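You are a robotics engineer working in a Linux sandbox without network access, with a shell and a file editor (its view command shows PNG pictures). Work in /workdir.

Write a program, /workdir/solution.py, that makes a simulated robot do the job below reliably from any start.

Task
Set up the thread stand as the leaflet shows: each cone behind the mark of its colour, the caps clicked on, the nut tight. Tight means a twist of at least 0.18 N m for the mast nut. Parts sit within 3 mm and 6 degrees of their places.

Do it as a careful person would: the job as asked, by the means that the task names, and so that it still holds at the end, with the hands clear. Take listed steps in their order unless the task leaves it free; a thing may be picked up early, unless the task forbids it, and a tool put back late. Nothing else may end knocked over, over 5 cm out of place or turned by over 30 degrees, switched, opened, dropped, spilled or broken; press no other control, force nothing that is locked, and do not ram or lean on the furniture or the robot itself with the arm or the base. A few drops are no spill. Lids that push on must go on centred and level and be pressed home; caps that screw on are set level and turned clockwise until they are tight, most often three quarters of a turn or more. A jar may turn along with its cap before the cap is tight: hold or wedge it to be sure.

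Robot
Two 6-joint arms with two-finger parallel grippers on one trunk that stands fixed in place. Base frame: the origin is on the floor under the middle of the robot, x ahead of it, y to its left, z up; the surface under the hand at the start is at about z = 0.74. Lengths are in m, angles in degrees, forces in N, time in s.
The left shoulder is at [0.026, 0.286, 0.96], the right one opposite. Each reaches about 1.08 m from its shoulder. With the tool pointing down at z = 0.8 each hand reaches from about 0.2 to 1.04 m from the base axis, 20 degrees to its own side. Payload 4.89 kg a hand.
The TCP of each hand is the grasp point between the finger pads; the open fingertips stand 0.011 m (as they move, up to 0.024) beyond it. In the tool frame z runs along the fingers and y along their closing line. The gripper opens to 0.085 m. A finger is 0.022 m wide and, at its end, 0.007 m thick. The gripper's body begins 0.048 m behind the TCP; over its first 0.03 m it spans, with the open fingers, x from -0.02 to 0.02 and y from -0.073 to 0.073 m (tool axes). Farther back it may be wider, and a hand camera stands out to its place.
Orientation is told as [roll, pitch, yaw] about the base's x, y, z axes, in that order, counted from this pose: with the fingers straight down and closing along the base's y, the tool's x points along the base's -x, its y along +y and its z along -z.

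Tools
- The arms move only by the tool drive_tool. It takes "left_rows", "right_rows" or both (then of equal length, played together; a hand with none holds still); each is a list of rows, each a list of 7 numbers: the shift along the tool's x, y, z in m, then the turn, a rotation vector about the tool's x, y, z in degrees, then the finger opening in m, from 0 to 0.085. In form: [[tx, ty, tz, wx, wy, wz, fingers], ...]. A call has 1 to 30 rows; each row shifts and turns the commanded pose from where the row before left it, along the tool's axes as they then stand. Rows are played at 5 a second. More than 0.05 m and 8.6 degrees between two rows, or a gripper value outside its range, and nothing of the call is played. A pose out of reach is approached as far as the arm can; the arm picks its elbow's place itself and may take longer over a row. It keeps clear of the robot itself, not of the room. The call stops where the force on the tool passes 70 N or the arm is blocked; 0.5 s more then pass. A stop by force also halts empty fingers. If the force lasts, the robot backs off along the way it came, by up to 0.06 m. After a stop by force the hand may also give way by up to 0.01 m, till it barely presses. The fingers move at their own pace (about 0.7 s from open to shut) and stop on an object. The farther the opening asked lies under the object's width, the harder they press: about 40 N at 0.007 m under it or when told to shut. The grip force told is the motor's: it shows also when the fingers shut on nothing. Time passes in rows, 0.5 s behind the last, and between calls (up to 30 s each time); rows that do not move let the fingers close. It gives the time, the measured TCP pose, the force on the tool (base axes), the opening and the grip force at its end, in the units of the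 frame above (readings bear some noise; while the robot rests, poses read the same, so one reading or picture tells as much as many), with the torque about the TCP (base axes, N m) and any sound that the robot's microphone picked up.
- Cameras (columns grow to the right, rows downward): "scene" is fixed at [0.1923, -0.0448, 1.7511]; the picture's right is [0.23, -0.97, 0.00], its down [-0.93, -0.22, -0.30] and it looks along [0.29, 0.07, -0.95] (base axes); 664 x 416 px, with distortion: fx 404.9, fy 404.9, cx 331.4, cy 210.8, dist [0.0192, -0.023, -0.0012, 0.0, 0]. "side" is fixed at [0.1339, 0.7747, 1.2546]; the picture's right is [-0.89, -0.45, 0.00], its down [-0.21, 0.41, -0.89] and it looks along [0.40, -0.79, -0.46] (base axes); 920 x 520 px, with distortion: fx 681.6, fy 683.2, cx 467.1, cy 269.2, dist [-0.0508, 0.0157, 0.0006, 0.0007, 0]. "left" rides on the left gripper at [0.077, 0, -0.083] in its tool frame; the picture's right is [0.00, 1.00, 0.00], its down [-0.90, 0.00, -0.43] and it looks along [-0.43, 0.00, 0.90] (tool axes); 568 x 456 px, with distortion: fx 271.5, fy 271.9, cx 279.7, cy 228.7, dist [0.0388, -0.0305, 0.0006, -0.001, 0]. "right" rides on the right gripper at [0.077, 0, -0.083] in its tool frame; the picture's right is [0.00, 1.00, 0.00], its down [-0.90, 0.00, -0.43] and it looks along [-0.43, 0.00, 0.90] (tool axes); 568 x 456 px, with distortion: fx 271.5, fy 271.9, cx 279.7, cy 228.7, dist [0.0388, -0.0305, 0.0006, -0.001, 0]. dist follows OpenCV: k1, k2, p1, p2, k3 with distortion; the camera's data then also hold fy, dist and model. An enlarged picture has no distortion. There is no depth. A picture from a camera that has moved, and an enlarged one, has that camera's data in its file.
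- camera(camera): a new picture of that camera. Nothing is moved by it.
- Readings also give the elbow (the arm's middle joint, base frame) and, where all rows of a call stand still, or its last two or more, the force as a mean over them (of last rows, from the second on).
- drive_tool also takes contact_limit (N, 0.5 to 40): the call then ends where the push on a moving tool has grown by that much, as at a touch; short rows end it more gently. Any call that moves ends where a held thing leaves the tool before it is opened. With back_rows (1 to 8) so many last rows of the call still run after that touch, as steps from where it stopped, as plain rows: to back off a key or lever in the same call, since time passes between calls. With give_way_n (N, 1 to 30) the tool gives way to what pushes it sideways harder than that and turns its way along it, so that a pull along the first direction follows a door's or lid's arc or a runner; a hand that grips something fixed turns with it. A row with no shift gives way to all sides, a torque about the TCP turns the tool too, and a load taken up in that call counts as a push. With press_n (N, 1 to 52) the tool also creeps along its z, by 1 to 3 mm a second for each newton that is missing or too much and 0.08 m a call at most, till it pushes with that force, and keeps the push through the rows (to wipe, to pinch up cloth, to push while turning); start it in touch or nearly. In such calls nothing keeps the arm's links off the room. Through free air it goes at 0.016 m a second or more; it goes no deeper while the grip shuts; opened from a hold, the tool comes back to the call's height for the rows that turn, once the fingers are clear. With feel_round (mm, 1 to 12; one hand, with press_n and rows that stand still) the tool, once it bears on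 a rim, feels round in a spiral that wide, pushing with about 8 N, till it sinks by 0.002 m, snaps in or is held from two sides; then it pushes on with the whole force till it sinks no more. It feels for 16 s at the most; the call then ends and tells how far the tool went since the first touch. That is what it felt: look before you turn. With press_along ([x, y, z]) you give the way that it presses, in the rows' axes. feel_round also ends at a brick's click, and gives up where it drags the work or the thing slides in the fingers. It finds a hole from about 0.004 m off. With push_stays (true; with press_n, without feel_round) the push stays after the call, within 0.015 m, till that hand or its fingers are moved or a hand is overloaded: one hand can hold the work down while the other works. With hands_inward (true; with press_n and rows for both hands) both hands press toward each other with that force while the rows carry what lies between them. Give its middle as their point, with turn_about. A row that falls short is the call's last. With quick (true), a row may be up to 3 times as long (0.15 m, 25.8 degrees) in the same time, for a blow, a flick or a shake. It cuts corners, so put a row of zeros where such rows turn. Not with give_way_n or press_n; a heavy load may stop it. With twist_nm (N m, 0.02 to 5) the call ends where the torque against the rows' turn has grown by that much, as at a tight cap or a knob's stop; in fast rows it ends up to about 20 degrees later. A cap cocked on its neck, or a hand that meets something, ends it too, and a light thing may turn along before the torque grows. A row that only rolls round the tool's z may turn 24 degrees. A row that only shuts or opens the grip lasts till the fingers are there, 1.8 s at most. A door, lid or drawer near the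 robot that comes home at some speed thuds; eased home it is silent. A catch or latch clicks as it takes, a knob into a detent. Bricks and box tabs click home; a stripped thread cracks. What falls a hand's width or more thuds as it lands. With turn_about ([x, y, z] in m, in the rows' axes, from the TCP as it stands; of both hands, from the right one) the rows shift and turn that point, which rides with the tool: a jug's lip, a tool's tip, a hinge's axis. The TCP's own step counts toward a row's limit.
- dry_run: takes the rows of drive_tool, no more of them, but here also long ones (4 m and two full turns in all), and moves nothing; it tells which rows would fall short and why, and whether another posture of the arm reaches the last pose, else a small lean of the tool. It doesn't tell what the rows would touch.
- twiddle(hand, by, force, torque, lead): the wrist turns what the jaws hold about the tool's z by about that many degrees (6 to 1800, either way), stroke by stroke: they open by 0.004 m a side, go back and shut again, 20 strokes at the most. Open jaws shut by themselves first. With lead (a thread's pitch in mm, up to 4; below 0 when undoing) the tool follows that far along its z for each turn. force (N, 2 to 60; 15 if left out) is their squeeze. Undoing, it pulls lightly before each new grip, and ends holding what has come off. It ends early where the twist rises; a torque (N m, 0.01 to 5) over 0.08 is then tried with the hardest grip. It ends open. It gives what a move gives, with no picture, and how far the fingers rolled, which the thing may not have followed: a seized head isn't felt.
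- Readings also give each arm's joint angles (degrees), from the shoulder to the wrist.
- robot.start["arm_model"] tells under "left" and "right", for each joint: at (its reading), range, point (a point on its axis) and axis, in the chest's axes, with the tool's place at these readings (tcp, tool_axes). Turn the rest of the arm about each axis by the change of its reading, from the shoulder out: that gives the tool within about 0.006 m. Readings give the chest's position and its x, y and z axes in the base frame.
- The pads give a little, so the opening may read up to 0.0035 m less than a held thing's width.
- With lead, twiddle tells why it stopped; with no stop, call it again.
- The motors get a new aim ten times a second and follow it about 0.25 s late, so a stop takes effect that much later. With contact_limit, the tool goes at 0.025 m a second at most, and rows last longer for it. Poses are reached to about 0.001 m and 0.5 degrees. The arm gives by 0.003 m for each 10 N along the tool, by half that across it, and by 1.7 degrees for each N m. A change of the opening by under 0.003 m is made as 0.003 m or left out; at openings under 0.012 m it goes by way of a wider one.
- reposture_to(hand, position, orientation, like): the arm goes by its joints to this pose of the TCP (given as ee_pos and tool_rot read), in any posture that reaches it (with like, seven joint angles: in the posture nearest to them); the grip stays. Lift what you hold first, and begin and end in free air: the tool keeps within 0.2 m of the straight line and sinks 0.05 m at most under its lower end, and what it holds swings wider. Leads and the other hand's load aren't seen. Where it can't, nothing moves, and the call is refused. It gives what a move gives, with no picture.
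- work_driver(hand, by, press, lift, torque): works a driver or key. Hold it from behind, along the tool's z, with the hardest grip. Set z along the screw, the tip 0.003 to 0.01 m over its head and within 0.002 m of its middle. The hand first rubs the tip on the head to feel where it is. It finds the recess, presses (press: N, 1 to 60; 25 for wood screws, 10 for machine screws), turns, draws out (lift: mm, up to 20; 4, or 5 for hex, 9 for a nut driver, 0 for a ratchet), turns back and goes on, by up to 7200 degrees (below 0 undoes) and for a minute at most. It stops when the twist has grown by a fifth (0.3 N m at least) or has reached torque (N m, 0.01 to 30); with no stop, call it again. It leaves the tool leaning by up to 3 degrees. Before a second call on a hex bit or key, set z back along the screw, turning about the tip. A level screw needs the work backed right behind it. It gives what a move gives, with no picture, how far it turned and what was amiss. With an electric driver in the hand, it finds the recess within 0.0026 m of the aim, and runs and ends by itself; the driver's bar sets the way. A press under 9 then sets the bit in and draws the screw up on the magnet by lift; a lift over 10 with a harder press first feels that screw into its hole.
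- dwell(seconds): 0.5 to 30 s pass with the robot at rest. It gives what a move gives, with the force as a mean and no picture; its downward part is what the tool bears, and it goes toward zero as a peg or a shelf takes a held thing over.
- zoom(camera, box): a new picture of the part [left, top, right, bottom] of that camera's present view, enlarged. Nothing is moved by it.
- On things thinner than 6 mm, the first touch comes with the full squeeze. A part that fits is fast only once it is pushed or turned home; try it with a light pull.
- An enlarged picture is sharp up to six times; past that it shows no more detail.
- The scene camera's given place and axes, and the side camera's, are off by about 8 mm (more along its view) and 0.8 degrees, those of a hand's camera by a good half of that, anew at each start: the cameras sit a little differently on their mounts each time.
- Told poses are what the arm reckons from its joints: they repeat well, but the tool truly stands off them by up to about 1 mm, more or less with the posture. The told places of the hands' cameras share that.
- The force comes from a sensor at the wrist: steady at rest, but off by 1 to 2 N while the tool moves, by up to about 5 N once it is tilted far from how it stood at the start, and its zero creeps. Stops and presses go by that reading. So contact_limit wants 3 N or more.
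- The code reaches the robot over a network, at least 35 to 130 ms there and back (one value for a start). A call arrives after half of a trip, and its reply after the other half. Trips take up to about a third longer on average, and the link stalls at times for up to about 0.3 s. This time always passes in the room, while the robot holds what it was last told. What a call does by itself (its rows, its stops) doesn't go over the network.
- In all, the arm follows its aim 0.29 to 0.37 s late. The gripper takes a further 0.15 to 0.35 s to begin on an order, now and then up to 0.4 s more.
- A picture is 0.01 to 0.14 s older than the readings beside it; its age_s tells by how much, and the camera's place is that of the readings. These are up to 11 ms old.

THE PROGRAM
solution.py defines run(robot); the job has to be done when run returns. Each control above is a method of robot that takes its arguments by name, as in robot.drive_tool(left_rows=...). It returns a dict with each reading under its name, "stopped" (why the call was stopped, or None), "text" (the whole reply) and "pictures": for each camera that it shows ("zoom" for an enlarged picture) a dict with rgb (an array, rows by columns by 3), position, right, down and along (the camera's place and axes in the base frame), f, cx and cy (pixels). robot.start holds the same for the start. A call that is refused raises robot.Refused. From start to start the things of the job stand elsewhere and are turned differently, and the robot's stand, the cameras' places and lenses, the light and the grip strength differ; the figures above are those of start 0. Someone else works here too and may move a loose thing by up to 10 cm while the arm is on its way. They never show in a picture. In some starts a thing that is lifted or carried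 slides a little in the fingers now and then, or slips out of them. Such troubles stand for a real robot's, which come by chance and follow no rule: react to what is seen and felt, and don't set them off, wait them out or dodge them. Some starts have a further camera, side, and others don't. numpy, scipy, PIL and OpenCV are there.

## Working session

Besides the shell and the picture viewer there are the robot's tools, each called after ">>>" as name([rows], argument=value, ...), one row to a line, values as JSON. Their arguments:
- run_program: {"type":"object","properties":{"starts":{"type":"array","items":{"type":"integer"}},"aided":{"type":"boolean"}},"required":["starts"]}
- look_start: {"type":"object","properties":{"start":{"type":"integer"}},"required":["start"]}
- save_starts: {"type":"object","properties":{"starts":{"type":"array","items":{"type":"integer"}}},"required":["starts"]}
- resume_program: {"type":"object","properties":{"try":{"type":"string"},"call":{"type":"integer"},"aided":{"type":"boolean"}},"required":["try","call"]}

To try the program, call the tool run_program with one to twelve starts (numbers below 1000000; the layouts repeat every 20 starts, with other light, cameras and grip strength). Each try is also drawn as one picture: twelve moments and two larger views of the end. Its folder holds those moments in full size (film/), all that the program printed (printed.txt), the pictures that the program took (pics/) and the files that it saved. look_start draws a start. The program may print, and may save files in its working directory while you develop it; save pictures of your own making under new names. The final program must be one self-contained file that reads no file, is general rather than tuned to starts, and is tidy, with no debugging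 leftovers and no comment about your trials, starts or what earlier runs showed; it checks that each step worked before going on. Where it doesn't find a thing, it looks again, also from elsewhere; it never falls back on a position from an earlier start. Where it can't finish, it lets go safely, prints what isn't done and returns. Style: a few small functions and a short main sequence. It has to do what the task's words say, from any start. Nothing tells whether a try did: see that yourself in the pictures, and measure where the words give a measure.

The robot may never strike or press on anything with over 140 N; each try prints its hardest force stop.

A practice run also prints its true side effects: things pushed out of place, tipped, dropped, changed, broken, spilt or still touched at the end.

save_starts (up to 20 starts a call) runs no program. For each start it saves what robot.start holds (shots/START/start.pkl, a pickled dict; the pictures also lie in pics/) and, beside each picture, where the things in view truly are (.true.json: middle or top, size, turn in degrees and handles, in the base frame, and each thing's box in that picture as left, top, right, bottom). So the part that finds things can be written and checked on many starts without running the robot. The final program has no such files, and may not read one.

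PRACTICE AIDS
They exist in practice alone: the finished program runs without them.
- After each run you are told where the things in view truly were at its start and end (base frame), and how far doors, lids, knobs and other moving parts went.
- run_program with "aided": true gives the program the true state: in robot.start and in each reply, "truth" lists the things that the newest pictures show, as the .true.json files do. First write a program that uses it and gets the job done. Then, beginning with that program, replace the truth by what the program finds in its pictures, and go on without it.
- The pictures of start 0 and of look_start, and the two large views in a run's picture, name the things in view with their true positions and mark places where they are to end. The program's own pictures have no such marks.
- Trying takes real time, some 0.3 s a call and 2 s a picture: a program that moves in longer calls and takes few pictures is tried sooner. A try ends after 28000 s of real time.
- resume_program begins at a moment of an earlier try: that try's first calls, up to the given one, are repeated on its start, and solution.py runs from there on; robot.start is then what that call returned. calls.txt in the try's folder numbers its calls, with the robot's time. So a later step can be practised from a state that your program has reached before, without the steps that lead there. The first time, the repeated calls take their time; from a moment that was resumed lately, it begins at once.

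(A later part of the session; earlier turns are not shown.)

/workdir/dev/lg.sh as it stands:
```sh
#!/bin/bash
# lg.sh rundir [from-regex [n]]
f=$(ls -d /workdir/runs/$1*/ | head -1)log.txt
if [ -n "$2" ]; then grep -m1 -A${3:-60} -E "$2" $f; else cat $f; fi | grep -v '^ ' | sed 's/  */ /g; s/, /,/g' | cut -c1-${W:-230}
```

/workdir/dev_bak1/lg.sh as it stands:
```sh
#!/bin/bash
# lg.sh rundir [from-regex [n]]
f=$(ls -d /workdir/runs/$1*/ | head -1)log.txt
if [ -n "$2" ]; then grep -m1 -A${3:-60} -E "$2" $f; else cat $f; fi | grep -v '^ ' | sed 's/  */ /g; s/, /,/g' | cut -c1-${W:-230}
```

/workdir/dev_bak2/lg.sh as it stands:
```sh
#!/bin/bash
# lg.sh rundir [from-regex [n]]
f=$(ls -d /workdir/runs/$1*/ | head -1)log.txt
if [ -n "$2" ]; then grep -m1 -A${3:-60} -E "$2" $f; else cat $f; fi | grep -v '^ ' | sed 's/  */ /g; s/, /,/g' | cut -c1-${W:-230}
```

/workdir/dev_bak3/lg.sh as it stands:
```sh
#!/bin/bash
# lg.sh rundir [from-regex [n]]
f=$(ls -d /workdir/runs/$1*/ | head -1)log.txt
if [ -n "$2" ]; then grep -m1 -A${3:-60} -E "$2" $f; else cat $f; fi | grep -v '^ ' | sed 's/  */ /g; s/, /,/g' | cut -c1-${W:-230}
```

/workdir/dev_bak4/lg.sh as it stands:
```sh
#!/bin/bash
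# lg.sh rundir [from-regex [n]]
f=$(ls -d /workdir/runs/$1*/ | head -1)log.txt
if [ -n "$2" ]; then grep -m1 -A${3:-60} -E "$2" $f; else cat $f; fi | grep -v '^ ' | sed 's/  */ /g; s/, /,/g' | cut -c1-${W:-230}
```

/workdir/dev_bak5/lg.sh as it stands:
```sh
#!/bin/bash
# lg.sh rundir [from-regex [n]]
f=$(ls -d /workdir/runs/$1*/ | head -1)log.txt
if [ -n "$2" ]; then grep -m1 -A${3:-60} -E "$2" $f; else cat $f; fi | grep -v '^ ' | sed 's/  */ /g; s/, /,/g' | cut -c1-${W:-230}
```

```bash
cd /workdir; W=220 dev/lg.sh 040_start139 "==== STEP 17" 130
```

```text
[466|856s] ==== STEP 17 mast rod try 0 loose: cap23,14L cap50,-8L cap51,2L cap52,9L rac50,-31 nut60,-23
[466|856s] > take mast rod
[466|856s] > pick right rack mast rod
[467|858s] drive r 12 t 690.9 [0.4975,-0.307,0.9289] [0.3,0.2,-80.1] F [0.1,0.4,0.9] gap 0.0847 0.1 Tq [-0.07,0.03,0.01] 
[467|858s] off goal [-1. 0.5 -1.1] [ 0.2 -0.3 -0.4]
[469|860s] fit mast rod share 0.56 (501.8,-325.3,743.7|[-0.1 0. 97.9]) d (14.4,0.5,-0.3|[-0. 0.1 0.3])
[469|860s] fit mast rod share 0.49 (494.5,-280.2,744.0|[ 0.2 0.2 98.9]) d (0.0,1.8,0.1|[ 0.3 -0. 1.3])
[469|860s] measured mast rod 2 hub [ 501.7 -325.2 801.3] tilt 0.1 head 119.9 
[470|860s] grip [-82.1 0. 0.03] crowd 0 0.2s
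[471|861s] drive r 5 t 693.0 [0.5019,-0.3254,0.8989] [-0.2,0.0,-82.0] F [-0.2,-0.1,1.0] gap 0.0297 0.1 Tq [0.01,-0.02,0.01] 
[472|861s] fit mast rod share 0.41 (502.2,-325.9,743.4|[-0.1 0.2 94.9]) d (-0.7,-0.3,-0.3|[ 0.1 0.1 -3. ])
[472|861s] SETBACK no mast rod where it seemed to be
[472|861s] PRINT Setback: no mast rod where it seemed to be
[473|862s] drive l 3 t 694.5 [0.4179,0.4796,1.1001] [-0.1,0.0,-0.1] F [0.1,-0.2,0.0] gap 0.0847 0.1 Tq [0.03,0.03,0.01] 
[474|863s] drive r 3 t 695.8 [0.5016,-0.3255,0.9221] [-0.2,0.0,-82.0] F [-0.1,0.0,0.4] gap 0.0297 0.0 Tq [-0.02,-0.02,-0.01] 
[474|863s] ==== STEP 17 mast rod try 1 loose: cap23,14L cap50,-8L cap51,2L cap52,9L nut60,-23
[474|863s] > search mast rod
[475|864s] drive r 5 t 697.4 [0.5018,-0.3251,1.0498] [-0.2,0.0,-82.0] F [0.2,-0.5,0.4] gap 0.0297 0.1 Tq [0.06,0.02,0.0] 
[476|865s] drive r 13 t 700.7 [0.4203,-0.48,1.0994] [0.0,0.2,0.0] F [0.3,0.2,0.4] gap 0.0851 0.1 Tq [-0.04,0.04,-0.01] 
[476|865s] off goal [ 0.3 0. -0.6] [0. 0.2 0. ]
[477|866s] drive l 5 t 702.4 [0.3857,0.3501,1.1002] [0.2,10.0,0.1] F [0.3,-0.2,-0.5] gap 0.0847 0.1 Tq [0.05,0.07,0.01] 
[479|868s] drive l 7 t 704.6 [0.5854,0.3417,1.0995] [0.0,-0.1,0.1] F [-0.5,-0.7,-0.2] gap 0.0847 0.1 Tq [0.11,-0.06,0.01] 
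[479|868s] off goal [ 0.3 1.1 -0.5] [ 0. -0.1 0.1]
[481|870s] drive l 7 t 706.8 [0.7655,0.361,1.0994] [0.0,-0.1,0.1] F [0.2,-0.8,-0.1] gap 0.0847 0.1 Tq [0.12,0.02,0.03] 
[481|870s] off goal [ 0.4 0.4 -0.6] [ 0. -0.1 0.1]
[483|873s] drive l 11 t 709.7 [0.5847,0.021,1.1014] [-0.1,0.3,0.1] F [0.1,-0.7,-0.1] gap 0.0847 0.1 Tq [0.11,0.04,0.03] 
[483|873s] off goal [-0.4 0.4 1.4] [-0.1 0.3 0.1]
[485|875s] drive l 6 t 711.7 [0.4148,0.0208,1.1] [-0.2,0.1,0.1] F [0.3,-0.7,0.6] gap 0.0847 0.2 Tq [0.11,0.05,0.02] 
[487|883s] drive l 3 t 717.0 [0.415,0.0207,1.0999] [-0.2,0.1,0.1] F [0.4,-0.8,0.5] gap 0.0847 0.1 Tq [0.13,0.05,0.01] 
[488|885s] drive l 13 t 720.5 [0.4223,0.4806,1.1017] [0.1,0.0,-0.4] F [0.1,-0.5,0.1] gap 0.0847 0.0 Tq [0.07,0.01,0.02] 
[489|886s] drive l 3 t 721.8 [0.4199,0.4796,1.1006] [0.1,0.0,0.1] F [-0.2,-0.2,-0.3] gap 0.0847 0.0 Tq [0.05,-0.04,0.03] 
[490|887s] drive r 6 t 723.7 [0.3854,-0.309,1.1] [0.0,9.9,0.0] F [0.0,-1.0,0.3] gap 0.0851 0.1 Tq [0.15,-0.02,-0.01] 
[492|889s] drive r 7 t 725.8 [0.5852,-0.2989,1.1005] [0.0,-0.1,0.0] F [-0.1,-0.4,0.1] gap 0.0851 0.0 Tq [0.04,-0.02,0.01] 
[494|891s] drive r 7 t 728.0 [0.7653,-0.3196,1.0999] [0.0,-0.1,0.0] F [-0.2,-0.4,0.5] gap 0.0851 0.1 Tq [0.02,-0.02,-0.01] 
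[496|893s] drive r 11 t 731.0 [0.5846,0.0207,1.0996] [0.0,-0.1,0.0] F [-0.1,-0.2,0.6] gap 0.0851 0.1 Tq [0.02,0.0,0.01] 
[498|895s] drive r 6 t 732.9 [0.4152,0.0199,1.1004] [0.1,0.2,0.0] F [-0.3,-0.4,1.1] gap 0.0851 0.1 Tq [0.04,-0.03,0.0] 
[498|895s] off goal [ 0.1 -0.7 0.4] [ 0.1 0.2 -0. ]
[500|912s] drive r 3 t 744.9 [0.4154,0.02,1.1003] [0.1,0.2,0.0] F [-0.5,-0.5,1.0] gap 0.0851 0.0 Tq [0.04,-0.06,0.0] 
[501|915s] drive r 14 t 748.3 [0.4207,-0.4805,1.1016] [-0.1,0.1,0.1] F [-0.1,-0.1,0.8] gap 0.0851 0.0 Tq [0.0,-0.01,0.0] 
[501|915s] off goal [ 0.7 -0.5 1.6] [-0.1 0.1 0.1]
[501|915s] > take mast rod
[501|915s] > pick right mast rod mast rod
[502|917s] drive r 17 t 752.4 [0.4385,-0.0233,0.9292] [0.0,-0.1,84.7] F [-0.3,-0.9,0.6] gap 0.0851 0.0 Tq [0.1,-0.04,0.0] 
[502|917s] off goal [ 0.6 0.3 -0.8] [ 0.1 -0. -0.2]
[504|929s] fit mast rod share 0.65 (438.7,-66.4,742.0|[-60.4 65.7 69.1]) d (5.6,-4.5,14.7|[-0.4 -5.1 0.1])
[504|929s] fit mast rod share 0.72 (438.2,-66.3,741.9|[-60.2 65.8 68.9]) d (0.1,0.5,0.0|[ 0.3 -0.1 -0. ])
[504|929s] measured mast rod 1 hub [443.2 -9.5 749.5] tilt 82.4 head 85.0 
[513|932s] SETBACK a cap is in the way
[513|932s] > pick right cap cap
[514|934s] drive r 14 t 764.8 [0.5062,-0.0911,0.9306] [0.0,-0.1,27.1] F [-0.5,-0.3,0.8] gap 0.0851 0.1 Tq [0.02,-0.07,-0.01] 
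[514|934s] off goal [0.4 0.2 0.6] [ 0. -0.1 0.4]
[516|937s] fit cap share 0.45 (503.4,-81.6,757.3|[ 52.7 86.5 -46.2]) d (-0.1,2.2,-1.0|[-0.6 -0.6 -0.1])
[516|937s] fit cap share 0.44 (503.5,-81.5,757.1|[ 52.5 86.7 -46. ]) d (0.2,0.1,0.0|[-0.3 0.1 -0. ])
[516|937s] SETBACK no cap where it seemed to be
[516|937s] PRINT Setback: no cap where it seemed to be
[517|938s] drive l 3 t 767.1 [0.4199,0.4796,1.1006] [0.1,0.0,0.1] F [-0.5,-0.3,0.5] gap 0.0847 0.1 Tq [0.04,-0.04,0.02] 
[518|938s] drive r 3 t 768.4 [0.5062,-0.091,0.9305] [0.0,-0.1,27.1] F [-0.6,-0.1,1.0] gap 0.0851 0.0 Tq [-0.01,-0.09,0.0] 
[518|938s] ==== STEP 17 mast rod try 2 loose: cap51,2L cap52,9L gui27,-9 rac50,-31 mas24,10L mas44,-7L nut60,-23
[518|938s] > search mast rod
[519|939s] drive r 5 t 770.1 [0.5059,-0.0915,1.0504] [0.0,-0.1,27.1] F [-0.3,-0.2,-0.1] gap 0.0851 0.1 Tq [0.01,-0.05,-0.01] 
[520|941s] drive r 11 t 773.0 [0.4187,-0.4791,1.101] [0.0,0.1,0.0] F [0.2,-0.1,0.9] gap 0.0851 0.0 Tq [0.0,0.04,-0.02] 
[520|941s] off goal [-1.3 0.9 1. ] [0. 0.1 0. ]
[521|942s] drive l 6 t 774.9 [0.4202,0.3029,1.0996] [0.0,9.6,0.0] F [0.0,-0.6,-1.1] gap 0.0847 0.1 Tq [0.13,0.03,-0.01] 
[521|942s] off goal [-0.5 0.4 -0.4] [ 0. -0.4 0. ]
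[523|944s] drive l 7 t 777.0 [0.6216,0.2922,1.0989] [-0.1,0.3,0.1] F [-0.2,-0.4,-0.5] gap 0.0847 0.1 Tq [0.08,0.01,0.01] 
[523|944s] off goal [ 0.9 -0.3 -1.1] [-0.1 0.3 0.1]
[525|946s] drive l 7 t 779.2 [0.7999,0.3126,1.1] [-0.1,0.0,0.1] F [0.3,-0.7,0.2] gap 0.0847 0.1 Tq [0.12,0.04,0.0] 
[525|946s] off goal [-0.8 0.1 0. ] [-0.1 -0. 0.1]
[527|948s] drive l 11 t 782.3 [0.6197,-0.0278,1.0989] [0.2,-0.1,-0.3] F [-0.1,-0.4,0.0] gap 0.0847 0.0 Tq [0.08,0.0,0.01] 
[527|948s] off goal [-1. -0.3 -1.1] [ 0.2 -0.1 -0.3]
[529|950s] drive l 6 t 784.2 [0.4508,-0.0274,1.0998] [0.2,0.0,0.2] F [0.4,-0.9,-0.1] gap 0.0847 0.0 Tq [0.14,0.07,0.01] 
[531|960s] drive l 3 t 790.8 [0.4509,-0.0275,1.0997] [0.2,0.0,0.2] F [0.3,-0.8,-0.3] gap 0.0847 0.0 Tq [0.12,0.06,0.01] 
[532|962s] drive l 14 t 794.2 [0.4202,0.48,1.0983] [0.0,0.0,0.1] F [-0.3,-0.6,-0.4] gap 0.0847 0.0 Tq [0.12,-0.06,0.01] 
[532|962s] off goal [ 0.2 0. -1.7] [0. 0. 0.1]
[533|963s] drive r 5 t 795.9 [0.4216,-0.357,1.0997] [-0.2,9.8,-0.1] F [-0.2,-1.0,0.4] gap 0.0851 0.1 Tq [0.12,-0.06,-0.02] 
[533|963s] off goal [ 0.9 0.5 -0.3] [-0.2 -0.2 -0.1]
[535|965s] drive r 7 t 798.1 [0.6209,-0.3483,1.0992] [0.2,0.1,-0.1] F [-0.7,-0.5,0.2] gap 0.0851 0.0 Tq [0.05,-0.11,0.0] 
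[535|965s] off goal [ 0.2 -0.8 -0.8] [ 0.2 0.1 -0.1]
[537|967s] drive r 7 t 800.2 [0.8003,-0.3676,1.1001] [-0.4,0.0,-0.1] F [-0.4,-0.3,0.5] gap 0.0851 0.0 Tq [0.02,-0.05,0.01] 
[537|967s] off goal [-0.4 -0.1 0.1] [-0.4 0. -0.1]
[539|969s] drive r 11 t 803.2 [0.6196,-0.0275,1.1015] [0.0,-0.1,-0.1] F [-0.1,-0.4,0.3] gap 0.0851 0.1 Tq [0.04,-0.01,-0.01] 
[539|969s] off goal [-1.1 0. 1.5] [-0. -0.1 -0.1]
[541|971s] drive r 6 t 805.1 [0.4512,-0.0285,1.0996] [0.1,0.1,0.4] F [0.1,-0.4,0.9] gap 0.0851 0.1 Tq [0.06,0.03,0.01] 
[541|971s] off goal [ 0.5 -1. -0.4] [0.1 0.1 0.4]
[543|980s] drive r 3 t 811.1 [0.4511,-0.0285,1.0997] [0.1,0.1,0.4] F [0.0,-0.3,1.2] gap 0.0851 0.1 Tq [0.04,0.01,0.0] 
[544|982s] drive r 13 t 814.4 [0.4184,-0.4788,1.0996] [0.1,0.1,-0.1] F [0.1,-0.4,0.4] gap 0.0851 0.0 Tq [0.02,0.02,-0.02] 
[544|982s] off goal [-1.6 1.2 -0.4] [ 0.1 0.1 -0.1]
[544|982s] > take mast rod
[544|982s] > pick left mast rod mast rod
[545|984s] drive l 17 t 818.5 [0.2641,0.0539,0.9318] [-0.2,0.1,-65.6] F [-0.1,-0.4,-0.5] gap 0.0847 0.2 Tq [0.08,0.0,0.04] 
[545|984s] off goal [-1.3 0.4 1.8] [ 0. 0.2 -0.3]
[546|986s] SETBACK the mast rod has been moved
[546|986s] PRINT Setback: the mast rod has been moved
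[547|988s] drive l 3 t 821.3 [0.2641,0.0539,0.9318] [-0.2,0.1,-65.6] F [0.0,-0.5,-0.5] gap 0.0847 0.0 Tq [0.09,0.01,0.03] 
[548|988s] drive l 5 t 823.0 [0.2637,0.0541,1.0503] [-0.1,-0.2,-65.6] F [-0.1,-0.6,-0.3] gap 0.0847 0.1 Tq [0.1,-0.03,0.01] 
[549|990s] drive l 13 t 826.3 [0.4194,0.48,1.0999] [0.1,-0.1,-0.2] F [-0.2,-0.8,-0.3] gap 0.0847 0.0 Tq [0.13,-0.03,0.01] 
[550|991s] drive r 3 t 827.5 [0.418,-0.4794,1.0996] [0.1,0.1,-0.1] F [0.1,-0.1,0.6] gap 0.0851 0.1 Tq [0.0,-0.01,0.01] 
[550|991s] ==== STEP 17 mast rod try 3 loose: cap51,2L cap52,9L mas44,-7L rac50,-31 mas25,-19 nut60,-23 gui27,-9
[550|991s] > search mast rod
[551|993s] drive l 7 t 829.6 [0.4545,0.2947,1.1004] [-0.1,9.9,0.1] F [-0.2,-0.2,-0.8] gap 0.0847 0.0 Tq [0.07,-0.01,0.0] 
[553|995s] drive l 7 t 831.8 [0.655,0.2849,1.0991] [-0.2,0.2,0.1] F [-0.1,-0.7,0.2] gap 0.0847 0.0 Tq [0.13,0.0,0.03] 
[553|995s] off goal [ 0.8 0.2 -0.9] [-0.2 0.2 0.1]
[555|997s] drive l 7 t 833.9 [0.8338,0.3048,1.1] [0.4,-0.1,0.1] F [-0.2,-0.5,-0.7] gap 0.0847 0.0 Tq [0.1,-0.01,0.02] 
[555|997s] off goal [-0.4 0.1 0. ] [ 0.4 -0.1 0.1]
[557|999s] drive l 11 t 836.9 [0.6538,-0.0351,1.1014] [0.1,-0.1,0.2] F [-0.5,-0.8,-0.2] gap 0.0847 0.0 Tq [0.15,-0.06,0.03] 
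[557|999s] off goal [-0.4 0.2 1.4] [ 0.1 -0.1 0.2]
[559|1001s] drive l 6 t 838.8 [0.4841,-0.0341,1.1004] [-0.4,0.3,-0.3] F [-0.1,-0.3,0.1] gap 0.0847 0.1 Tq [0.05,-0.02,0.06] 
[559|1001s] off goal [-0.1 1.2 0.4] [-0.4 0.3 -0.3]
[561|1007s] drive l 3 t 843.2 [0.4843,-0.0342,1.1003] [-0.4,0.3,-0.3] F [0.2,-0.5,-0.1] gap 0.0847 0.1 Tq [0.09,0.02,0.05] 
[562|1009s] drive l 14 t 846.6 [0.4192,0.479,1.1008] [0.1,-0.2,0.0] F [0.2,-0.8,-0.3] gap 0.0847 0.0 Tq [0.14,0.01,-0.01] 
[562|1009s] off goal [-0.8 -1. 0.8] [ 0.1 -0.2 0. ]
[563|1010s] drive r 5 t 848.3 [0.4546,-0.3654,1.1002] [-0.2,9.9,-0.2] F [0.1,-0.5,0.4] gap 0.0851 0.1 Tq [0.07,0.01,0.0] 
[565|1012s] drive r 7 t 850.5 [0.6544,-0.355,1.1006] [0.2,-0.2,-0.1] F [0.0,-0.3,0.3] gap 0.0851 0.0 Tq [0.03,-0.02,0.0] 
[567|1014s] drive r 7 t 852.6 [0.8346,-0.3752,1.0992] [0.1,0.1,0.4] F [-0.2,-0.3,0.4] gap 0.0851 0.1 Tq [0.03,-0.03,0.0] 
[567|1014s] off goal [ 0.4 0.1 -0.8] [0.1 0.1 0.4]
[569|1016s] drive r 11 t 855.6 [0.655,-0.0339,1.0996] [0.1,0.0,-0.1] F [0.0,0.1,0.5] gap 0.0851 0.0 Tq [-0.04,0.0,-0.02] 
[569|1016s] off goal [ 0.8 1.4 -0.4] [ 0.1 -0. -0.1]
[571|1018s] drive r 6 t 857.6 [0.4844,-0.0351,1.0995] [-0.3,0.1,-0.1] F [0.5,0.2,0.7] gap 0.0851 0.1 Tq [-0.05,0.08,0.0] 
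[573|1024s] drive r 3 t 861.7 [0.4846,-0.0351,1.0995] [-0.3,0.1,-0.1] F [0.4,-0.1,0.7] gap 0.0851 0.0 Tq [-0.01,0.06,0.0] 
[574|1026s] drive r 12 t 864.8 [0.4193,-0.4801,1.0995] [0.2,-0.1,0.0] F [0.4,0.0,0.3] gap 0.0851 0.0 Tq [-0.03,0.07,-0.01] 
[574|1026s] off goal [-0.7 -0.1 -0.5] [ 0.2 -0.1 0. ]
[574|1026s] > take mast rod
[574|1026s] > pick left mast rod mast rod
[575|1028s] drive l 18 t 869.1 [0.4432,-0.0094,0.9304] [0.1,-0.2,84.9] F [-0.3,-0.7,-0.3] gap 0.0847 0.1 Tq [0.12,-0.05,0.02] 
[577|1035s] fit mast rod share 0.63 (438.0,-67.4,744.1|[-61.9 66.4 66.6]) d (-2.3,0.1,-0.7|[ 0.4 1.9 -1.5])
[577|1035s] fit mast rod share 0.7 (438.8,-67.5,744.5|[-62.4 66.4 66.9]) d (-0.4,-0.7,0.0|[-0.5 0.2 -0. ])
[577|1035s] measured mast rod 1 hub [443.7 -10.4 750. ] tilt 84.5 head 85.1 
[587|1037s] SETBACK a cap is in the way
[587|1037s] > pick left cap cap
[588|1039s] drive l 11 t 877.0 [0.5083,0.0158,0.9295] [-0.4,0.1,32.4] F [-0.5,-0.6,-0.3] gap 0.0847 0.0 Tq [0.1,-0.06,0.02] 
[588|1039s] off goal [ 0.3 0.4 -0.5] [-0.4 -0.1 -0.1]
```

```bash
cd /workdir; cat dev/e_bench.py
```

```text
# ---------------------------------------------------------------- what is where

Part = namedtuple("Part", "kind pose score doubt")
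LOOSE_KINDS = [*CONES.values(), CUSHION, HOLDER, CAP, RACK, BAR, NUT]
RACK_SPACE = [Box(110, 56, 0, 24), Box(86, 22, 0, 120)]
ELBOW_ROOM, STAND_MATCH = 16 * MM, 0.75
FOOTPRINT = np.vstack([circle(0, 0, radius, 0.005)[:, :3] for radius in np.arange(0.005, 0.06, 0.01)])
FUNNEL = np.vstack([circle(0, 0, radius, radius / 2 - 0.025, 90)[:, :3] for radius in np.arange(0.06, 0.2, 0.015)])


def centre(part):
    return hub(part.kind, part.pose)


def among(part, parts):
    return any(other is part for other in parts)


def clash(a, b):
    """Whether two finds would take up the same room."""
    return distance(a.kind.solids, a.pose, carry(b.pose, skin(b.kind.solids))).min() < -3.5 * MM


class Bench:
    """All that is known of the table: the stand, the leaflet, the loose parts and those fitted so far."""

    def __init__(self):
        self.table, self.stand, self.leaflet, self.colours = TABLE_GUESS, None, None, None
        self.loose, self.fitted, self.places, self.doubtful = [], [], [], []
        self.surveys = 0
        self.begin_step()

    def begin_step(self):
        self.stray = None  # the kind that may have tumbled
        self.fitter = None  # the arm that has led the step's part to its mate
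        self.misses = 0  # how often the part has missed its mate in this grip
        self.visits, self.grips = [], []  # the tries to take the part: (arm, place) pairs and the tool's poses

    def on_stand(self):
        return [(kind.solids, self.stand @ seat) for kind, seat in self.fitted]

    def fixtures(self, *stand_solids):
        return self.on_stand() + [(stand_solids, self.stand), (LEAFLET, self.leaflet @ LEAFLET_LEAN)]

    def spaces(self, parts):
        return [(RACK_SPACE if part.kind is RACK else part.kind.solids, part.pose) for part in parts]

    def top(self):
        """The height that a carried thing has to clear."""
        tops = [carry(pose, corners(solids))[:, 2].max() for solids, pose in self.on_stand()]
        return max([self.table + PIN_TOP * MM] + tops)

    def crowding(self, clouds, *but):
        """For each cloud of points, how badly it intrudes on the room round other things (square millimetres)."""
        things = self.spaces(part for part in self.loose if not among(part, but)) + self.fixtures(*STAND.solids, SLAB)
        points, owners = np.vstack(clouds), np.repeat(np.arange(len(clouds)), [len(cloud) for cloud in clouds])
        total = np.zeros(len(clouds))
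        for solids, pose in things:
            bounds = carry(pose, corners(solids))
            near = np.flatnonzero(points[:, 2] < bounds[:, 2].max() + ELBOW_ROOM)
            for axis in (0, 1):
                near = near[np.abs(points[near, axis] - bounds[:, axis].mean()) < np.ptp(bounds[:, axis]) + ELBOW_ROOM]
            for group in [[solid] for solid in solids] if pose is self.stand else [solids]:
                worst = np.zeros(len(clouds))
                np.maximum.at(worst, owners[near], ELBOW_ROOM - distance(group, pose, points[near]))
                total += (worst / MM) ** 2
        return total

    def taken(self, view, kind, pose):
        """Whether a find is really a drawing on the leaflet, a piece of the stand or a piece of a cone."""
        cones = [part for part in self.loose if part.kind in CONES.values() and kind not in CONES.values()]
        covers = self.spaces(cones) + self.fixtures(SLAB)
        return any(view.sample(view.silhouette(*cover), pose[:3, 3] + UP * 0.005)[0] for cover in covers)

    def gone(self, view, part):
        """Whether the view shows that the part's colour has left its place."""
        probes = outline_probes(view, part.kind, part.pose, centre(part)[2, 3])
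        if probes is None or not view.inside(view.project(carry(part.pose, corners(part.kind.solids)))).all():
            return False
        spots = carry(part.pose, probes[0][1])
        bare, seen = view.sample(view.colours["table"], spots)
        return seen.mean() > 0.7 and bare.sum() > 0.6 * seen.sum()

    def sight_stand(self, view, guess, least=STAND_MATCH):
        """Takes the stand's pose from its edges near the guess, and tells whether enough of them match."""
        fitted = [(kind.solids, guess @ seat) for kind, seat in self.fitted]
        stand, share = fit(view, STAND, guess, (2, 2, 0.3, 0.02, 0.02, 1), fitted)
        if share > least:
            self.stand = stand
        return share > least

    def follow_stand(self, view):
        """Looks for the stand round its last place, and tells whether it was found."""
        score, stand = spot_moved_stand(view, self.stand, self.colours)
        return score > 0.45 and self.sight_stand(view, stand)

    def strays(self, view):
        """For each part of the stray kind in a wide picture, the (score, pose) pairs of how it may stand or lie."""
        if self.stray is None:
            return []
        lookalikes = [SLAB] if self.stray.colour in ("white", "grey") else MARKS
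        known = self.spaces(part for part in self.loose if part.kind is not self.stray)
        known += self.fixtures(*STAND.solids, *lookalikes) + [(LEAFLET_FRINGE, self.leaflet @ LEAFLET_LEAN)]
        return [likely for likely in spot_tumbled(view, self.stray, self.table, known) if self.credible(*likely[0])]

    def credible(self, score, pose):
        """A find far from all else may be the table's edge, so it has to match well."""
        return score > 0.78 or np.linalg.norm(self.places - pose[:3, 3], axis=1).min() < 0.16

    def note(self, view, kind, score, pose):
        """Keeps a find, unless the same part has been seen better."""
        part = Part(kind, pose, score, apart(pose, view.pose) + 0.3 * view.eye[2])
        rivals = [other for other in self.loose
                  if other.kind is kind and (apart(centre(other), centre(part)) < 0.024 or clash(other, part))]
        if all(part.doubt - part.score < other.doubt - other.score for other in rivals):
            self.forget(*rivals)
            self.loose.append(part)

    def observe(self, view):
        """Brings the loose parts and the stand up to date with a wide picture."""
        if stand_gone(view, self.stand):
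            self.follow_stand(view)
        self.loose = [part._replace(doubt=part.doubt + 0.02) for part in self.loose if not self.gone(view, part)]
        for kind in LOOSE_KINDS:
            for score, pose in spot(view, kind, self.table):
                if not self.taken(view, kind, pose):
                    self.note(view, kind, score, pose)
        for likely in self.strays(view):
            self.note(view, self.stray, *likely[0])

    def forget(self, *parts):
        self.loose = [other for other in self.loose if not among(other, parts)]

    def pin_down(self, part, *earlier):
        """Keeps a part that was measured from near, in place of earlier finds of it and of all that it rules out."""
        self.forget(*earlier, *(other for other in self.loose if other.kind is not RACK and clash(part, other)))
        self.loose.append(part)
        return part

    def free_places(self, arms):
        """The roomiest places near the hands that lie well within the arms' reach."""
        tools = [tool_pose(place + UP * 0.1) for place in self.places]
        strain = np.array([max(arm.overreach(tool)[0] for arm in arms) for tool in tools])
        way = np.array([min(apart(arm.pose, tool) for arm in arms) for tool in tools])
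        near, around = (self.crowding([place + points for place in self.places]) for points in (FOOTPRINT, FUNNEL))
        return self.places[np.argsort(30 * near + around + 20000 * np.maximum(strain + 0.08, 0) + 100 * way)[:8]]


def park(arm):
    aside = tool_pose([0.42, arm.side * 0.48, 1.1])
    if np.abs(arm.pose - aside).max() > 0.02:
        arm.rise(1.05)
        arm.opening = arm.opening if arm.kind else WIDE_OPEN
        arm.move(aside)


def overview(arm, bench):
    """Wide pictures of the arm's side of the table and of its middle, from other places each time."""
    views, shift = [], 0.04 * np.sin(bench.surveys * np.array([2.1, 1.3, 0]))
    for x, y, lean in ((0.42, 0.33, 10), (0.62, 0.32, 0), (0.8, 0.34, 0), (0.62, 0, 0), (0.45, 0, 0)):
        arm.move(tool_pose(shift + (x, arm.side * y, 1.1), 0, lean))
        views.append(arm.look())
    return views


def calibrate(arm, stand):
    """Learns how the camera sits on the hand from five views of the stand; gives the stand's pose and the views."""
    views = []
    for yaw, lean in ((0, 0), (-80, 0), (-40, 22), (40, 22), (80, 0)):
        target = carry(stand, [0, 0, SLAB_TOP * MM])
        tool = turned(tool_pose((0, 0, 0), yaw), lean * np.cross(unit((target - arm.shoulder) * (1, 1, 0)), UP))
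        sight = carry(tool, [-0.3, 0, 0.95])
        arm.move(arm.pulled_in(shifted(tool, target + sight * 0.29 / sight[2] - carry(tool, arm.mount[:3, 3]))))
        views.append(arm.look())
    error, stand, share = calibration(views, [spot_stand_near(view, stand)[1] for view in views])
    if share < STAND_MATCH or np.linalg.norm(error[:3, 3]) > 0.025 or np.linalg.norm(turn_of(error)) > 2.5:
        raise Setback("the views of the stand disagree")
    arm.mount_error = error
    return stand, views


def grid_within(points, z):
    """Places that are surely on the table, since things stand on all sides of them."""
    (near, right, _), (far, left, _) = np.min(points, axis=0), np.max(points, axis=0)
    return np.array([(x, y, z) for x in np.linspace(near + 0.06, far - 0.05, 14) for y in np.linspace(right, left, 30)])


def get_bearings(arms, bench, attempt):
    """Surveys the table with both hands and calibrates their cameras."""
    overviews, close_views, heights, bench.surveys = [], [], [], attempt
    for arm in arms:
        park(arm)
    for arm in arms:
        views = overview(arm, bench)
        score, stand = spot_stand(views, TABLE_GUESS)
        if score < 0.45:
            raise Setback("the stand was not found")
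        bench.stand, close = calibrate(arm, stand)
        park(arm)
        for view in views:
            view.pose = view.told @ arm.mount_error
        overviews, close_views, heights = overviews + views, close, heights + [bench.stand[2, 3]]
    bench.table = np.mean(heights)
    bench.colours = mark_colours(close_views, bench.stand)
    bench.leaflet = spot_leaflet(overviews, bench.table)[1]
    for view in overviews:
        bench.observe(view)
    bench.places = grid_within([bench.stand[:3, 3]] + [part.pose[:3, 3] for part in bench.loose], bench.table)


def search(arms, bench, kind):
    """Looks the table over again with both hands, also for parts of that kind that have tumbled."""
    bench.stray, bench.surveys = kind, bench.surveys + 1
    for arm in arms:
        park(arm)
    for arm in arms:
        for view in overview(arm, bench):
            bench.observe(view)
        park(arm)


def find_stand(arm, bench):
    """Looks down from several sides for a stand that has been moved."""
    for x, y in ((0.07, 0), (0.07, -0.12), (0.07, 0.12), (-0.03, 0), (0.17, 0)):
        arm.rise(1.1)
        arm.move(arm.pulled_in(tool_pose([bench.stand[0, 3] + x, bench.stand[1, 3] + y, 1.1])))
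        if bench.follow_stand(arm.look()):
            return
    raise Setback("the stand has been moved and was not found")
```

```bash
cd /workdir; cat dev/f_job.py | sed -n 1,330p
```

```text
# ---------------------------------------------------------------- taking parts up and putting them down

Grip = namedtuple("Grip", "yaw lean opening near tool room cost")
MARGIN, TIGHT = 6 * MM, 280
LEANS, LEAN_RANGE = (0, 20, -20, 55, -40), (-42, 57)


class Hemmed(Setback):
    """A neighbour stands in the hand's way."""

    def __init__(self, neighbour):
        super().__init__(f"a {neighbour.kind.name} is in the way")
        self.neighbour = neighbour


def hang(kind):
    """How far the underside of a part that is held the usual way lies below the TCP."""
    return kind.tips * MM + fingertip(kind.width * MM)


def upright(pose):
    return tilt(pose) < 8


def endwise(held):
    """Whether the jaws hold the part by its two ends."""
    return abs(held[1, 2]) > 0.7


def upright_lean(held):
    """The hand's lean at which the held part is upright."""
    return 180 if endwise(held) else np.degrees(np.arctan2(held[0, 2], -held[2, 2]))


def awkward(kind, held):
    """Whether a part that is held so needs a new grip before it can be fitted."""
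    return abs(upright_lean(held)) > 15 or held[2, 3] < hang(kind) - 6 * MM


def standable(held):
    """Whether the wrist can turn the held part upright, or near enough for it to settle."""
    return LEAN_RANGE[0] - 22 < upright_lean(held) < LEAN_RANGE[1] + 22


def resting_lean(kind, held):
    """The hand's lean at which the held part would rest on the table: upright if it may be, else on its side."""
    if standable(held):
        return upright_lean(held)
    leans = [0] if endwise(held) else wrap(upright_lean(held) + np.array([-1, 1]) * kind.lying)
    return min(leans, key=lambda lean: abs(lean - np.mean(LEAN_RANGE)))


def grip_yaws(kind, pose, liked=0):
    """The hand's yaws at which the jaws close squarely on the part."""
    if kind.period:
        yaws = heading(pose, int(abs(pose[2, 1]) < 0.7)) + np.array([-90, 90])
    elif 8 < tilt(pose) < 172:
        yaws = heading(pose, 2) + np.arange(0, 360, 90 if kind in (HOLDER, CAP) else 180)
    else:
        yaws = liked + np.arange(0, 360, 15)
    return [yaw for yaw in wrap(yaws) if abs(yaw) < MOST_YAW]


def tool_on(kind, pose, yaw, lean):
    """The tool's pose that grips the part, with the fingertips clear of the table and of the part's own flange."""
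    tip = fingertip(kind.width * MM)
    pad = kind.tips + 5 if upright(pose) else kind.waist
    floor = pose[2, 3] + kind.tips * MM if upright(pose) else lowest(kind, pose) + 2 * MM
    spot = middle(kind) if endwise(inv(tool_pose(UP, yaw)) @ pose) else UP * pad * MM
    tool = tool_pose(carry(pose, spot), yaw, lean) @ frame([4 * MM * np.sign(lean), 0, 5 * MM - tip])
    return raised(tool, max(floor - carry(tool, [[-0.011, 0, tip], [0.011, 0, tip]])[:, 2].min(), 0))


def drawn_back(kind, pose, tool):
    """The tool drawn back along the fingers until the part lies in full view before them."""
    return tool @ frame(UP * (carry(inv(tool) @ pose, corners(kind.solids))[:, 2].min() - 0.04))


def grip_options(arm, bench, kind, pose):
    """Each grip on the part, with the room that it takes and a cost for the further grips that it would need."""
    for yaw, lean in itertools.product(grip_yaws(kind, pose, yaw_of(arm.pose)), LEANS[:3] if upright(pose) else LEANS):
        tool = tool_on(kind, pose, yaw, lean)
        held, near = inv(tool) @ pose, drawn_back(kind, pose, tool)
        width = kind.width * MM if upright(pose) else np.ptp(carry(held, corners(kind.solids))[:, 1])
        opening, rest = round(width + 2 * MARGIN, 3), resting_lean(kind, held)
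        passes = int(awkward(kind, held)) + int(not standable(held))
        tries = sum(apart(tool, other) < 0.015 and angle_between(other, tool) < 25 for other in bench.grips)
        shortfall = abs(rest - np.clip(rest, *LEAN_RANGE))
        cost = 130 * passes + 250 * tries + 3 * shortfall + 0.3 * abs(lean) + 0.1 * abs(yaw)
        room = np.vstack([arm.bulk(tool, opening), arm.bulk(near, opening), carry(tool, gripper_skin(kind.width * MM))])
        if arm.overreach(tool)[0] < 0.03:
            yield Grip(yaw, lean, opening, near, tool, room, cost)


def choose_grip(arm, bench, part, kind, pose):
    """The grip within reach that has the most room and needs the fewest further grips."""
    grips = list(grip_options(arm, bench, kind, pose))
    crowding = bench.crowding([grip.room for grip in grips], part) if grips else []
    for crowd, grip in sorted(zip(crowding, grips), key=lambda option: option[0] + option[1].cost):
        if arm.reaches(*route(arm, bench, grip.near), grip.tool):
            if crowd > TIGHT:
                blame_neighbour(bench, part, grip, crowd)
            if crowd < 3 * TIGHT:
                return grip
    raise Setback(f"the {arm.name} hand can't get at the {kind.name}")


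def blame_neighbour(bench, part, grip, crowd):
    """Raises Hemmed if there is a loose part that takes much of the grip's room."""
    movable = [other for other in bench.loose if other is not part and other.kind not in (RACK, BAR)]
    gains = [crowd - bench.crowding([grip.room], part, other)[0] for other in movable]
    if max(gains, default=0) > TIGHT / 2:
        raise Hemmed(movable[np.argmax(gains)])


def route(arm, bench, goal):
    """The way up over everything, across before the leaflet with the fingers down, and down to the goal."""
    plumb = [tool_pose(pose[:3, 3], yaw_of(pose)) for pose in (arm.pose, goal)]
    height = max(bench.top() + 0.02 + max(map(arm.hang, (arm.pose, *plumb, goal))), 0.93)
    start, *across, end = (raised(pose, max(height - pose[2, 3], 0)) for pose in (arm.pose, *plumb, goal))
    fronts = [shifted(pose, -bench.leaflet[:3, 0] * max((inv(bench.leaflet) @ pose)[0, 3], 0)) for pose in across]
    return [*map(arm.pulled_in, (start, *(fronts if apart(start, end) > 0.08 else []), end)), goal]


def travel(arm, bench, goal):
    arm.move(*route(arm, bench, arm.pulled_in(goal)))


def candidates(bench, kind):
    return [part for part in bench.loose if part.kind is kind or part.kind is RACK and kind in (FOOT, ROD)]


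def stances(bench, view, part):
    """How a part may stand or lie, given the find: the mast's parts stand in the rack."""
    if part.kind is RACK:
        return [part.pose @ frame([side * RACK_HOLE * MM, 0, RACK_FLOOR * MM]) for side in (-1, 1)]
    strays = [pose for likely in bench.strays(view) for _, pose in likely] if part.kind is bench.stray else []
    return [part.pose] + [pose for pose in strays if apart(hub(part.kind, pose), centre(part)) < 0.025]


def measure(arm, bench, part, kind, guesses, doubt):
    """The poses that the part may have by an enlarged picture, the likeliest first."""
    view = arm.zoom(np.vstack([carry(pose, corners(kind.solids)) for pose in guesses]))
    others, lean = ([(RACK.solids, part.pose)], 0.3) if part.kind is RACK else ([], 0.1)

    def fitted(pose):
        if upright(pose):
            return fit(view, kind, pose, (doubt, doubt, 0.7, lean, lean, doubt if kind.period else 0.01), others)
        for slack in (doubt, 1.5):
            spread = slack, slack, 1, slack / 2, slack / 2, slack
            pose, share = fit(view, kind, pose, spread, pivot=frame(hub(kind, pose)[:3, 3]))
        return pose, share - 0.03

    finds = distinct([fitted(pose)[::-1] for pose in guesses], 5)
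    if finds[0][0] < 0.5:
        bench.forget(part)
        raise Setback(f"no {kind.name} where it seemed to be")
    return [pose for share, pose in finds if share > finds[0][0] - 0.2]


def centred(kind, held):
    """A part's pose in the tool frame once the jaws have centred it and lined it up with them."""
    if endwise(held):
        return frame(hub(kind, held)[:3, 3] * (1, 0, 1), (-90 * np.sign(held[1, 2]), 0, 0)) @ frame(-middle(kind))
    spin = 90 if kind.period and abs(held[1, 0]) > 0.7 else 0
    return frame(held[:3, 3] * (1, 0, 1), (0, -upright_lean(held), 0)) @ DOWN @ frame(turn=UP * spin)


def inspect(arm, bench, known, kind):
    """Looks down on the part and gives it as it is now, with its likely poses."""
    arm.opening, bench.stray = WIDE_OPEN, bench.stray if upright(known.pose) else kind
    above = [*centre(known)[:2, 3], max(0.93, bench.top() + 0.05)]
    travel(arm, bench, tool_pose(above, min(grip_yaws(kind, known.pose), key=abs)))
    view = arm.look()
    bench.observe(view)
    seen = [other for other in bench.loose if other.kind is known.kind and apart(centre(other), centre(known)) < 0.05]
    if not seen:
        raise Setback(f"the {kind.name} has been moved")
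    part = max(seen, key=lambda other: other.score - other.doubt - 5 * apart(centre(other), centre(known)))
    poses = measure(arm, bench, part, kind, stances(bench, view, part), 5)
    return part if part.kind is RACK else bench.pin_down(part._replace(pose=poses[0]), part, known), poses


def topple(arm, bench, part):
    """Takes a flat part that stands on its edge, leans it toward the side with more room and lets it lie down."""
    foot, thickness = frame([*centre(part)[:2, 3], bench.table]), 2 * middle(part.kind)[2]
    height = part.kind.width * MM + fingertip(thickness) - 0.007
    tool = foot @ tool_pose(UP * height, wrap(heading(part.pose, 2) + 90, 180))
    leanings = [raised(foot @ frame(turn=angle * tool[:3, 0]) @ inv(foot) @ tool, 0.012) for angle in (-42, 42)]
    crowding = bench.crowding([arm.bulk(leaning, thickness) for leaning in leanings], part)
    leaning = leanings[np.argmin(crowding + [10000 * max(arm.overreach(leaning)[0], 0) for leaning in leanings])]
    arm.opening = thickness + 2 * MARGIN
    travel(arm, bench, raised(tool, 0.025))
    if arm.reaches(tool, leaning) and not arm.feel_to(tool, 5):
        arm.fingers(0)
        arm.move(raised(tool, 0.012))
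        arm.feel_to(leaning, 6)
        arm.lower(0.012, 4)
        arm.fingers(thickness + 0.004)
        arm.move(arm.pose @ frame(UP * -0.04))
        arm.move(tool_pose(arm.pose[:3, 3] + UP * 0.03, yaw_of(tool)))
    bench.forget(part)
    raise Setback(f"the {part.kind.name} stood on its edge")


def approach(arm, bench, part, kind, poses):
    """Brings the open fingers before the part; gives the grip and the part's pose as seen from there."""
    for _ in range(3):
        if not kind.lying and 60 < tilt(poses[0]) < 120:
            topple(arm, bench, bench.pin_down(part._replace(pose=poses[0]), part))
        grip = choose_grip(arm, bench, part, kind, poses[0])
        arm.opening = grip.opening
        arm.move(*route(arm, bench, grip.near))
        planned, poses = poses[0], measure(arm, bench, part, kind, poses, 2)
        if planned[:3, 2] @ poses[0][:3, 2] > 0.9:
            return grip, poses[0]
    raise Setback(f"it is not clear how the {kind.name} lies")


def pick(arm, bench, part, kind):
    """Looks at the part from above, then from near, and grips it."""
    part, poses = inspect(arm, bench, part, kind)
    grip, pose = approach(arm, bench, part, kind, poses)
    swing = min(wrap(np.array(grip_yaws(kind, pose, grip.yaw)) - grip.yaw, 180), key=abs)
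    tool = tool_on(kind, pose, grip.yaw + swing, grip.lean)
    bench.grips.append(tool)
    arm.move(drawn_back(kind, pose, tool) @ frame(UP * 0.01))
    if arm.feel_to(tool, 5):
        raise Setback(f"the fingers met something on the way to the {kind.name}")
    arm.fingers((kind.width - kind.squeeze) * MM)
    if not (kind.width - min(kind.squeeze - 1.5, 9)) * MM < arm.gap < grip.opening - 1.5 * MARGIN:
        arm.fingers(grip.opening)
        raise Setback(f"the fingers missed the {kind.name}")
    if part.kind is not RACK:
        bench.forget(part)
    arm.kind, arm.held = kind, centred(kind, inv(arm.pose) @ pose)


def sight_held(arm):
    """Measures how the part sits in the fingers; it may have slid."""
    kind, guess = arm.kind, arm.pose @ arm.held
    view = arm.zoom(carry(guess, np.clip(corners(kind.solids), -0.065, (0.065, 0.065, 1))))
    squash = np.diag([1, (arm.gap / MM + 0.5) / CUSHION.width if kind is CUSHION else 1, 1, 1])
    pads, best = arm.pose @ frame(UP * (fingertip(arm.gap) - 8 * MM)), 0
    for spread in ((0.5, 0.3, 0.6, 0.3, 0.6, 0.3), (2, 0.3, 3, 0.5, 4, 0.3), (4, 0.5, 6, 1, 10, 0.3)):
        pose, share = fit(view, kind, guess @ squash, spread, pivot=pads)
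        if share > best + 0.08:
            arm.held, best = inv(arm.pose) @ pose @ inv(squash), share


def let_go(arm, bench):
    width, arm.kind, arm.held = max(arm.kind.width * MM, arm.gap), None, None
    arm.fingers(width + 2 * MARGIN)
    arm.rise(max(bench.top(), arm.pose[2, 3] - 0.01) + 0.06)


def landing(arm, place, yaw):
    """The tool's pose that stands the held part on the place, or lays it there if the wrist can't turn it upright."""
    tool = tool_pose(place, yaw, np.clip(resting_lean(arm.kind, arm.held), *LEAN_RANGE))
    part, tips = tool @ arm.held, carry(tool, [[x, 0, fingertip(arm.gap)] for x in (-0.011, 0.011)])
    return shifted(tool, place - [*hub(arm.kind, part)[:2, 3], min(lowest(arm.kind, part), *tips[:, 2])])


def choose_place(arm, bench, users):
    """The roomiest (place, yaw) for the held part that the arms `users` reach."""
    options = list(itertools.product(bench.free_places(users), (-105, -90, -75, 75, 90, 105)))
    tools = [landing(arm, *option) for option in options]
    load = carry(arm.held, skin(arm.kind.solids))
    costs = bench.crowding([np.vstack([arm.bulk(tool, WIDE_OPEN), carry(tool, load)]) for tool in tools])
    strain = np.array([max(arm.overreach(raised(tool, rise))[0] for rise in (0, 0.2)) for tool in tools])
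    for i in np.argsort(costs + 2 * np.arange(len(costs)) + 10000 * np.maximum(strain + 0.06, 0)):
        if arm.reaches(*route(arm, bench, raised(tools[i], 0.05)), tools[i]):
            return options[i]
    raise Setback(f"there is no place for the {arm.kind.name}")


def put_down(arm, bench, users):
    """Sets the held part down for the arms `users` to take again; a place where that fails is given up."""
    place, yaw = choose_place(arm, bench, users)
    all_places, bench.places = bench.places, bench.places[np.linalg.norm(bench.places - place, axis=1) > 0.05]
    bench.fitter, bench.misses = None, 0
    arm.rise(arm.pose[2, 3] + 0.03)
    arm.move(*route(arm, bench, raised(landing(arm, place, yaw), 0.05)))
    sight_held(arm)
    tool = landing(arm, place, yaw)
    arm.move(raised(tool, 0.025))
    arm.feel_to(raised(tool, -0.007), 4)
    if arm.pose[2, 3] > tool[2, 3] + 0.006:
        raise Setback(f"something lies under the {arm.kind.name}")
    bench.places = all_places
    bench.loose.append(Part(arm.kind, settled(arm.kind, arm.pose @ arm.held, bench.table), 1.5, 1.5))
    let_go(arm, bench)


def settled(kind, pose, floor):
    """How a part comes to rest that is let go on the table."""
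    return frame([*pose[:2, 3], floor], UP * heading(pose)) if tilt(pose) < 30 else stood(kind, pose, floor)


# ---------------------------------------------------------------- fitting parts

# seat: the part's place in the stand's frame; mate: what it goes onto or into; entry: how far above the seat the two
# first meet.
Step = namedtuple("Step", "number kind seat mate entry")
NUT_LEAD, NUT_TWIST, STROKE_YAW, MAST_PLAY = 1 * MM, 0.25, 112, 9


def steps(colours):
    """The leaflet's steps in their order."""
    layers = [([CUSHION] * 4, 14), ([HOLDER] * 4, 23), ([CONES[colour] for colour in colours], 23), ([CAP] * 4, 109)]
    on_pins = [(kind, x, z, PIN_END, PIN_TOP) for kinds, z in layers for kind, x in zip(kinds, PIN_X)]
    mast = [(FOOT, 0, 14, SOCKET, SOCKET_TOP), (ROD, 0, 94, FOOT_HEAD, 116),
            (BAR, 0, 188, SPIGOT, 197), (NUT, 0, 198, STUD, 210)]
    return [Step(number, kind, frame(MM * np.array([x, PIN_Y, z])), mate, (mate_top - z) * MM)
            for number, (kind, x, z, mate, mate_top) in enumerate(on_pins + mast)]


def tool_for(arm, seat, yaw):
    """The tool's pose that puts the held part upright on the seat."""
    spin = heading(seat) + 180 * round(wrap(yaw - heading(seat)) / 180) if arm.kind.period else yaw
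    return frame(seat[:3, 3], UP * spin) @ inv(arm.held)


def free_way(arm, step):
    """How far down its mate the part can be led before the pin would reach the palm."""
    return min(step.entry, arm.held[2, 3] + PALM - 0.004)
```

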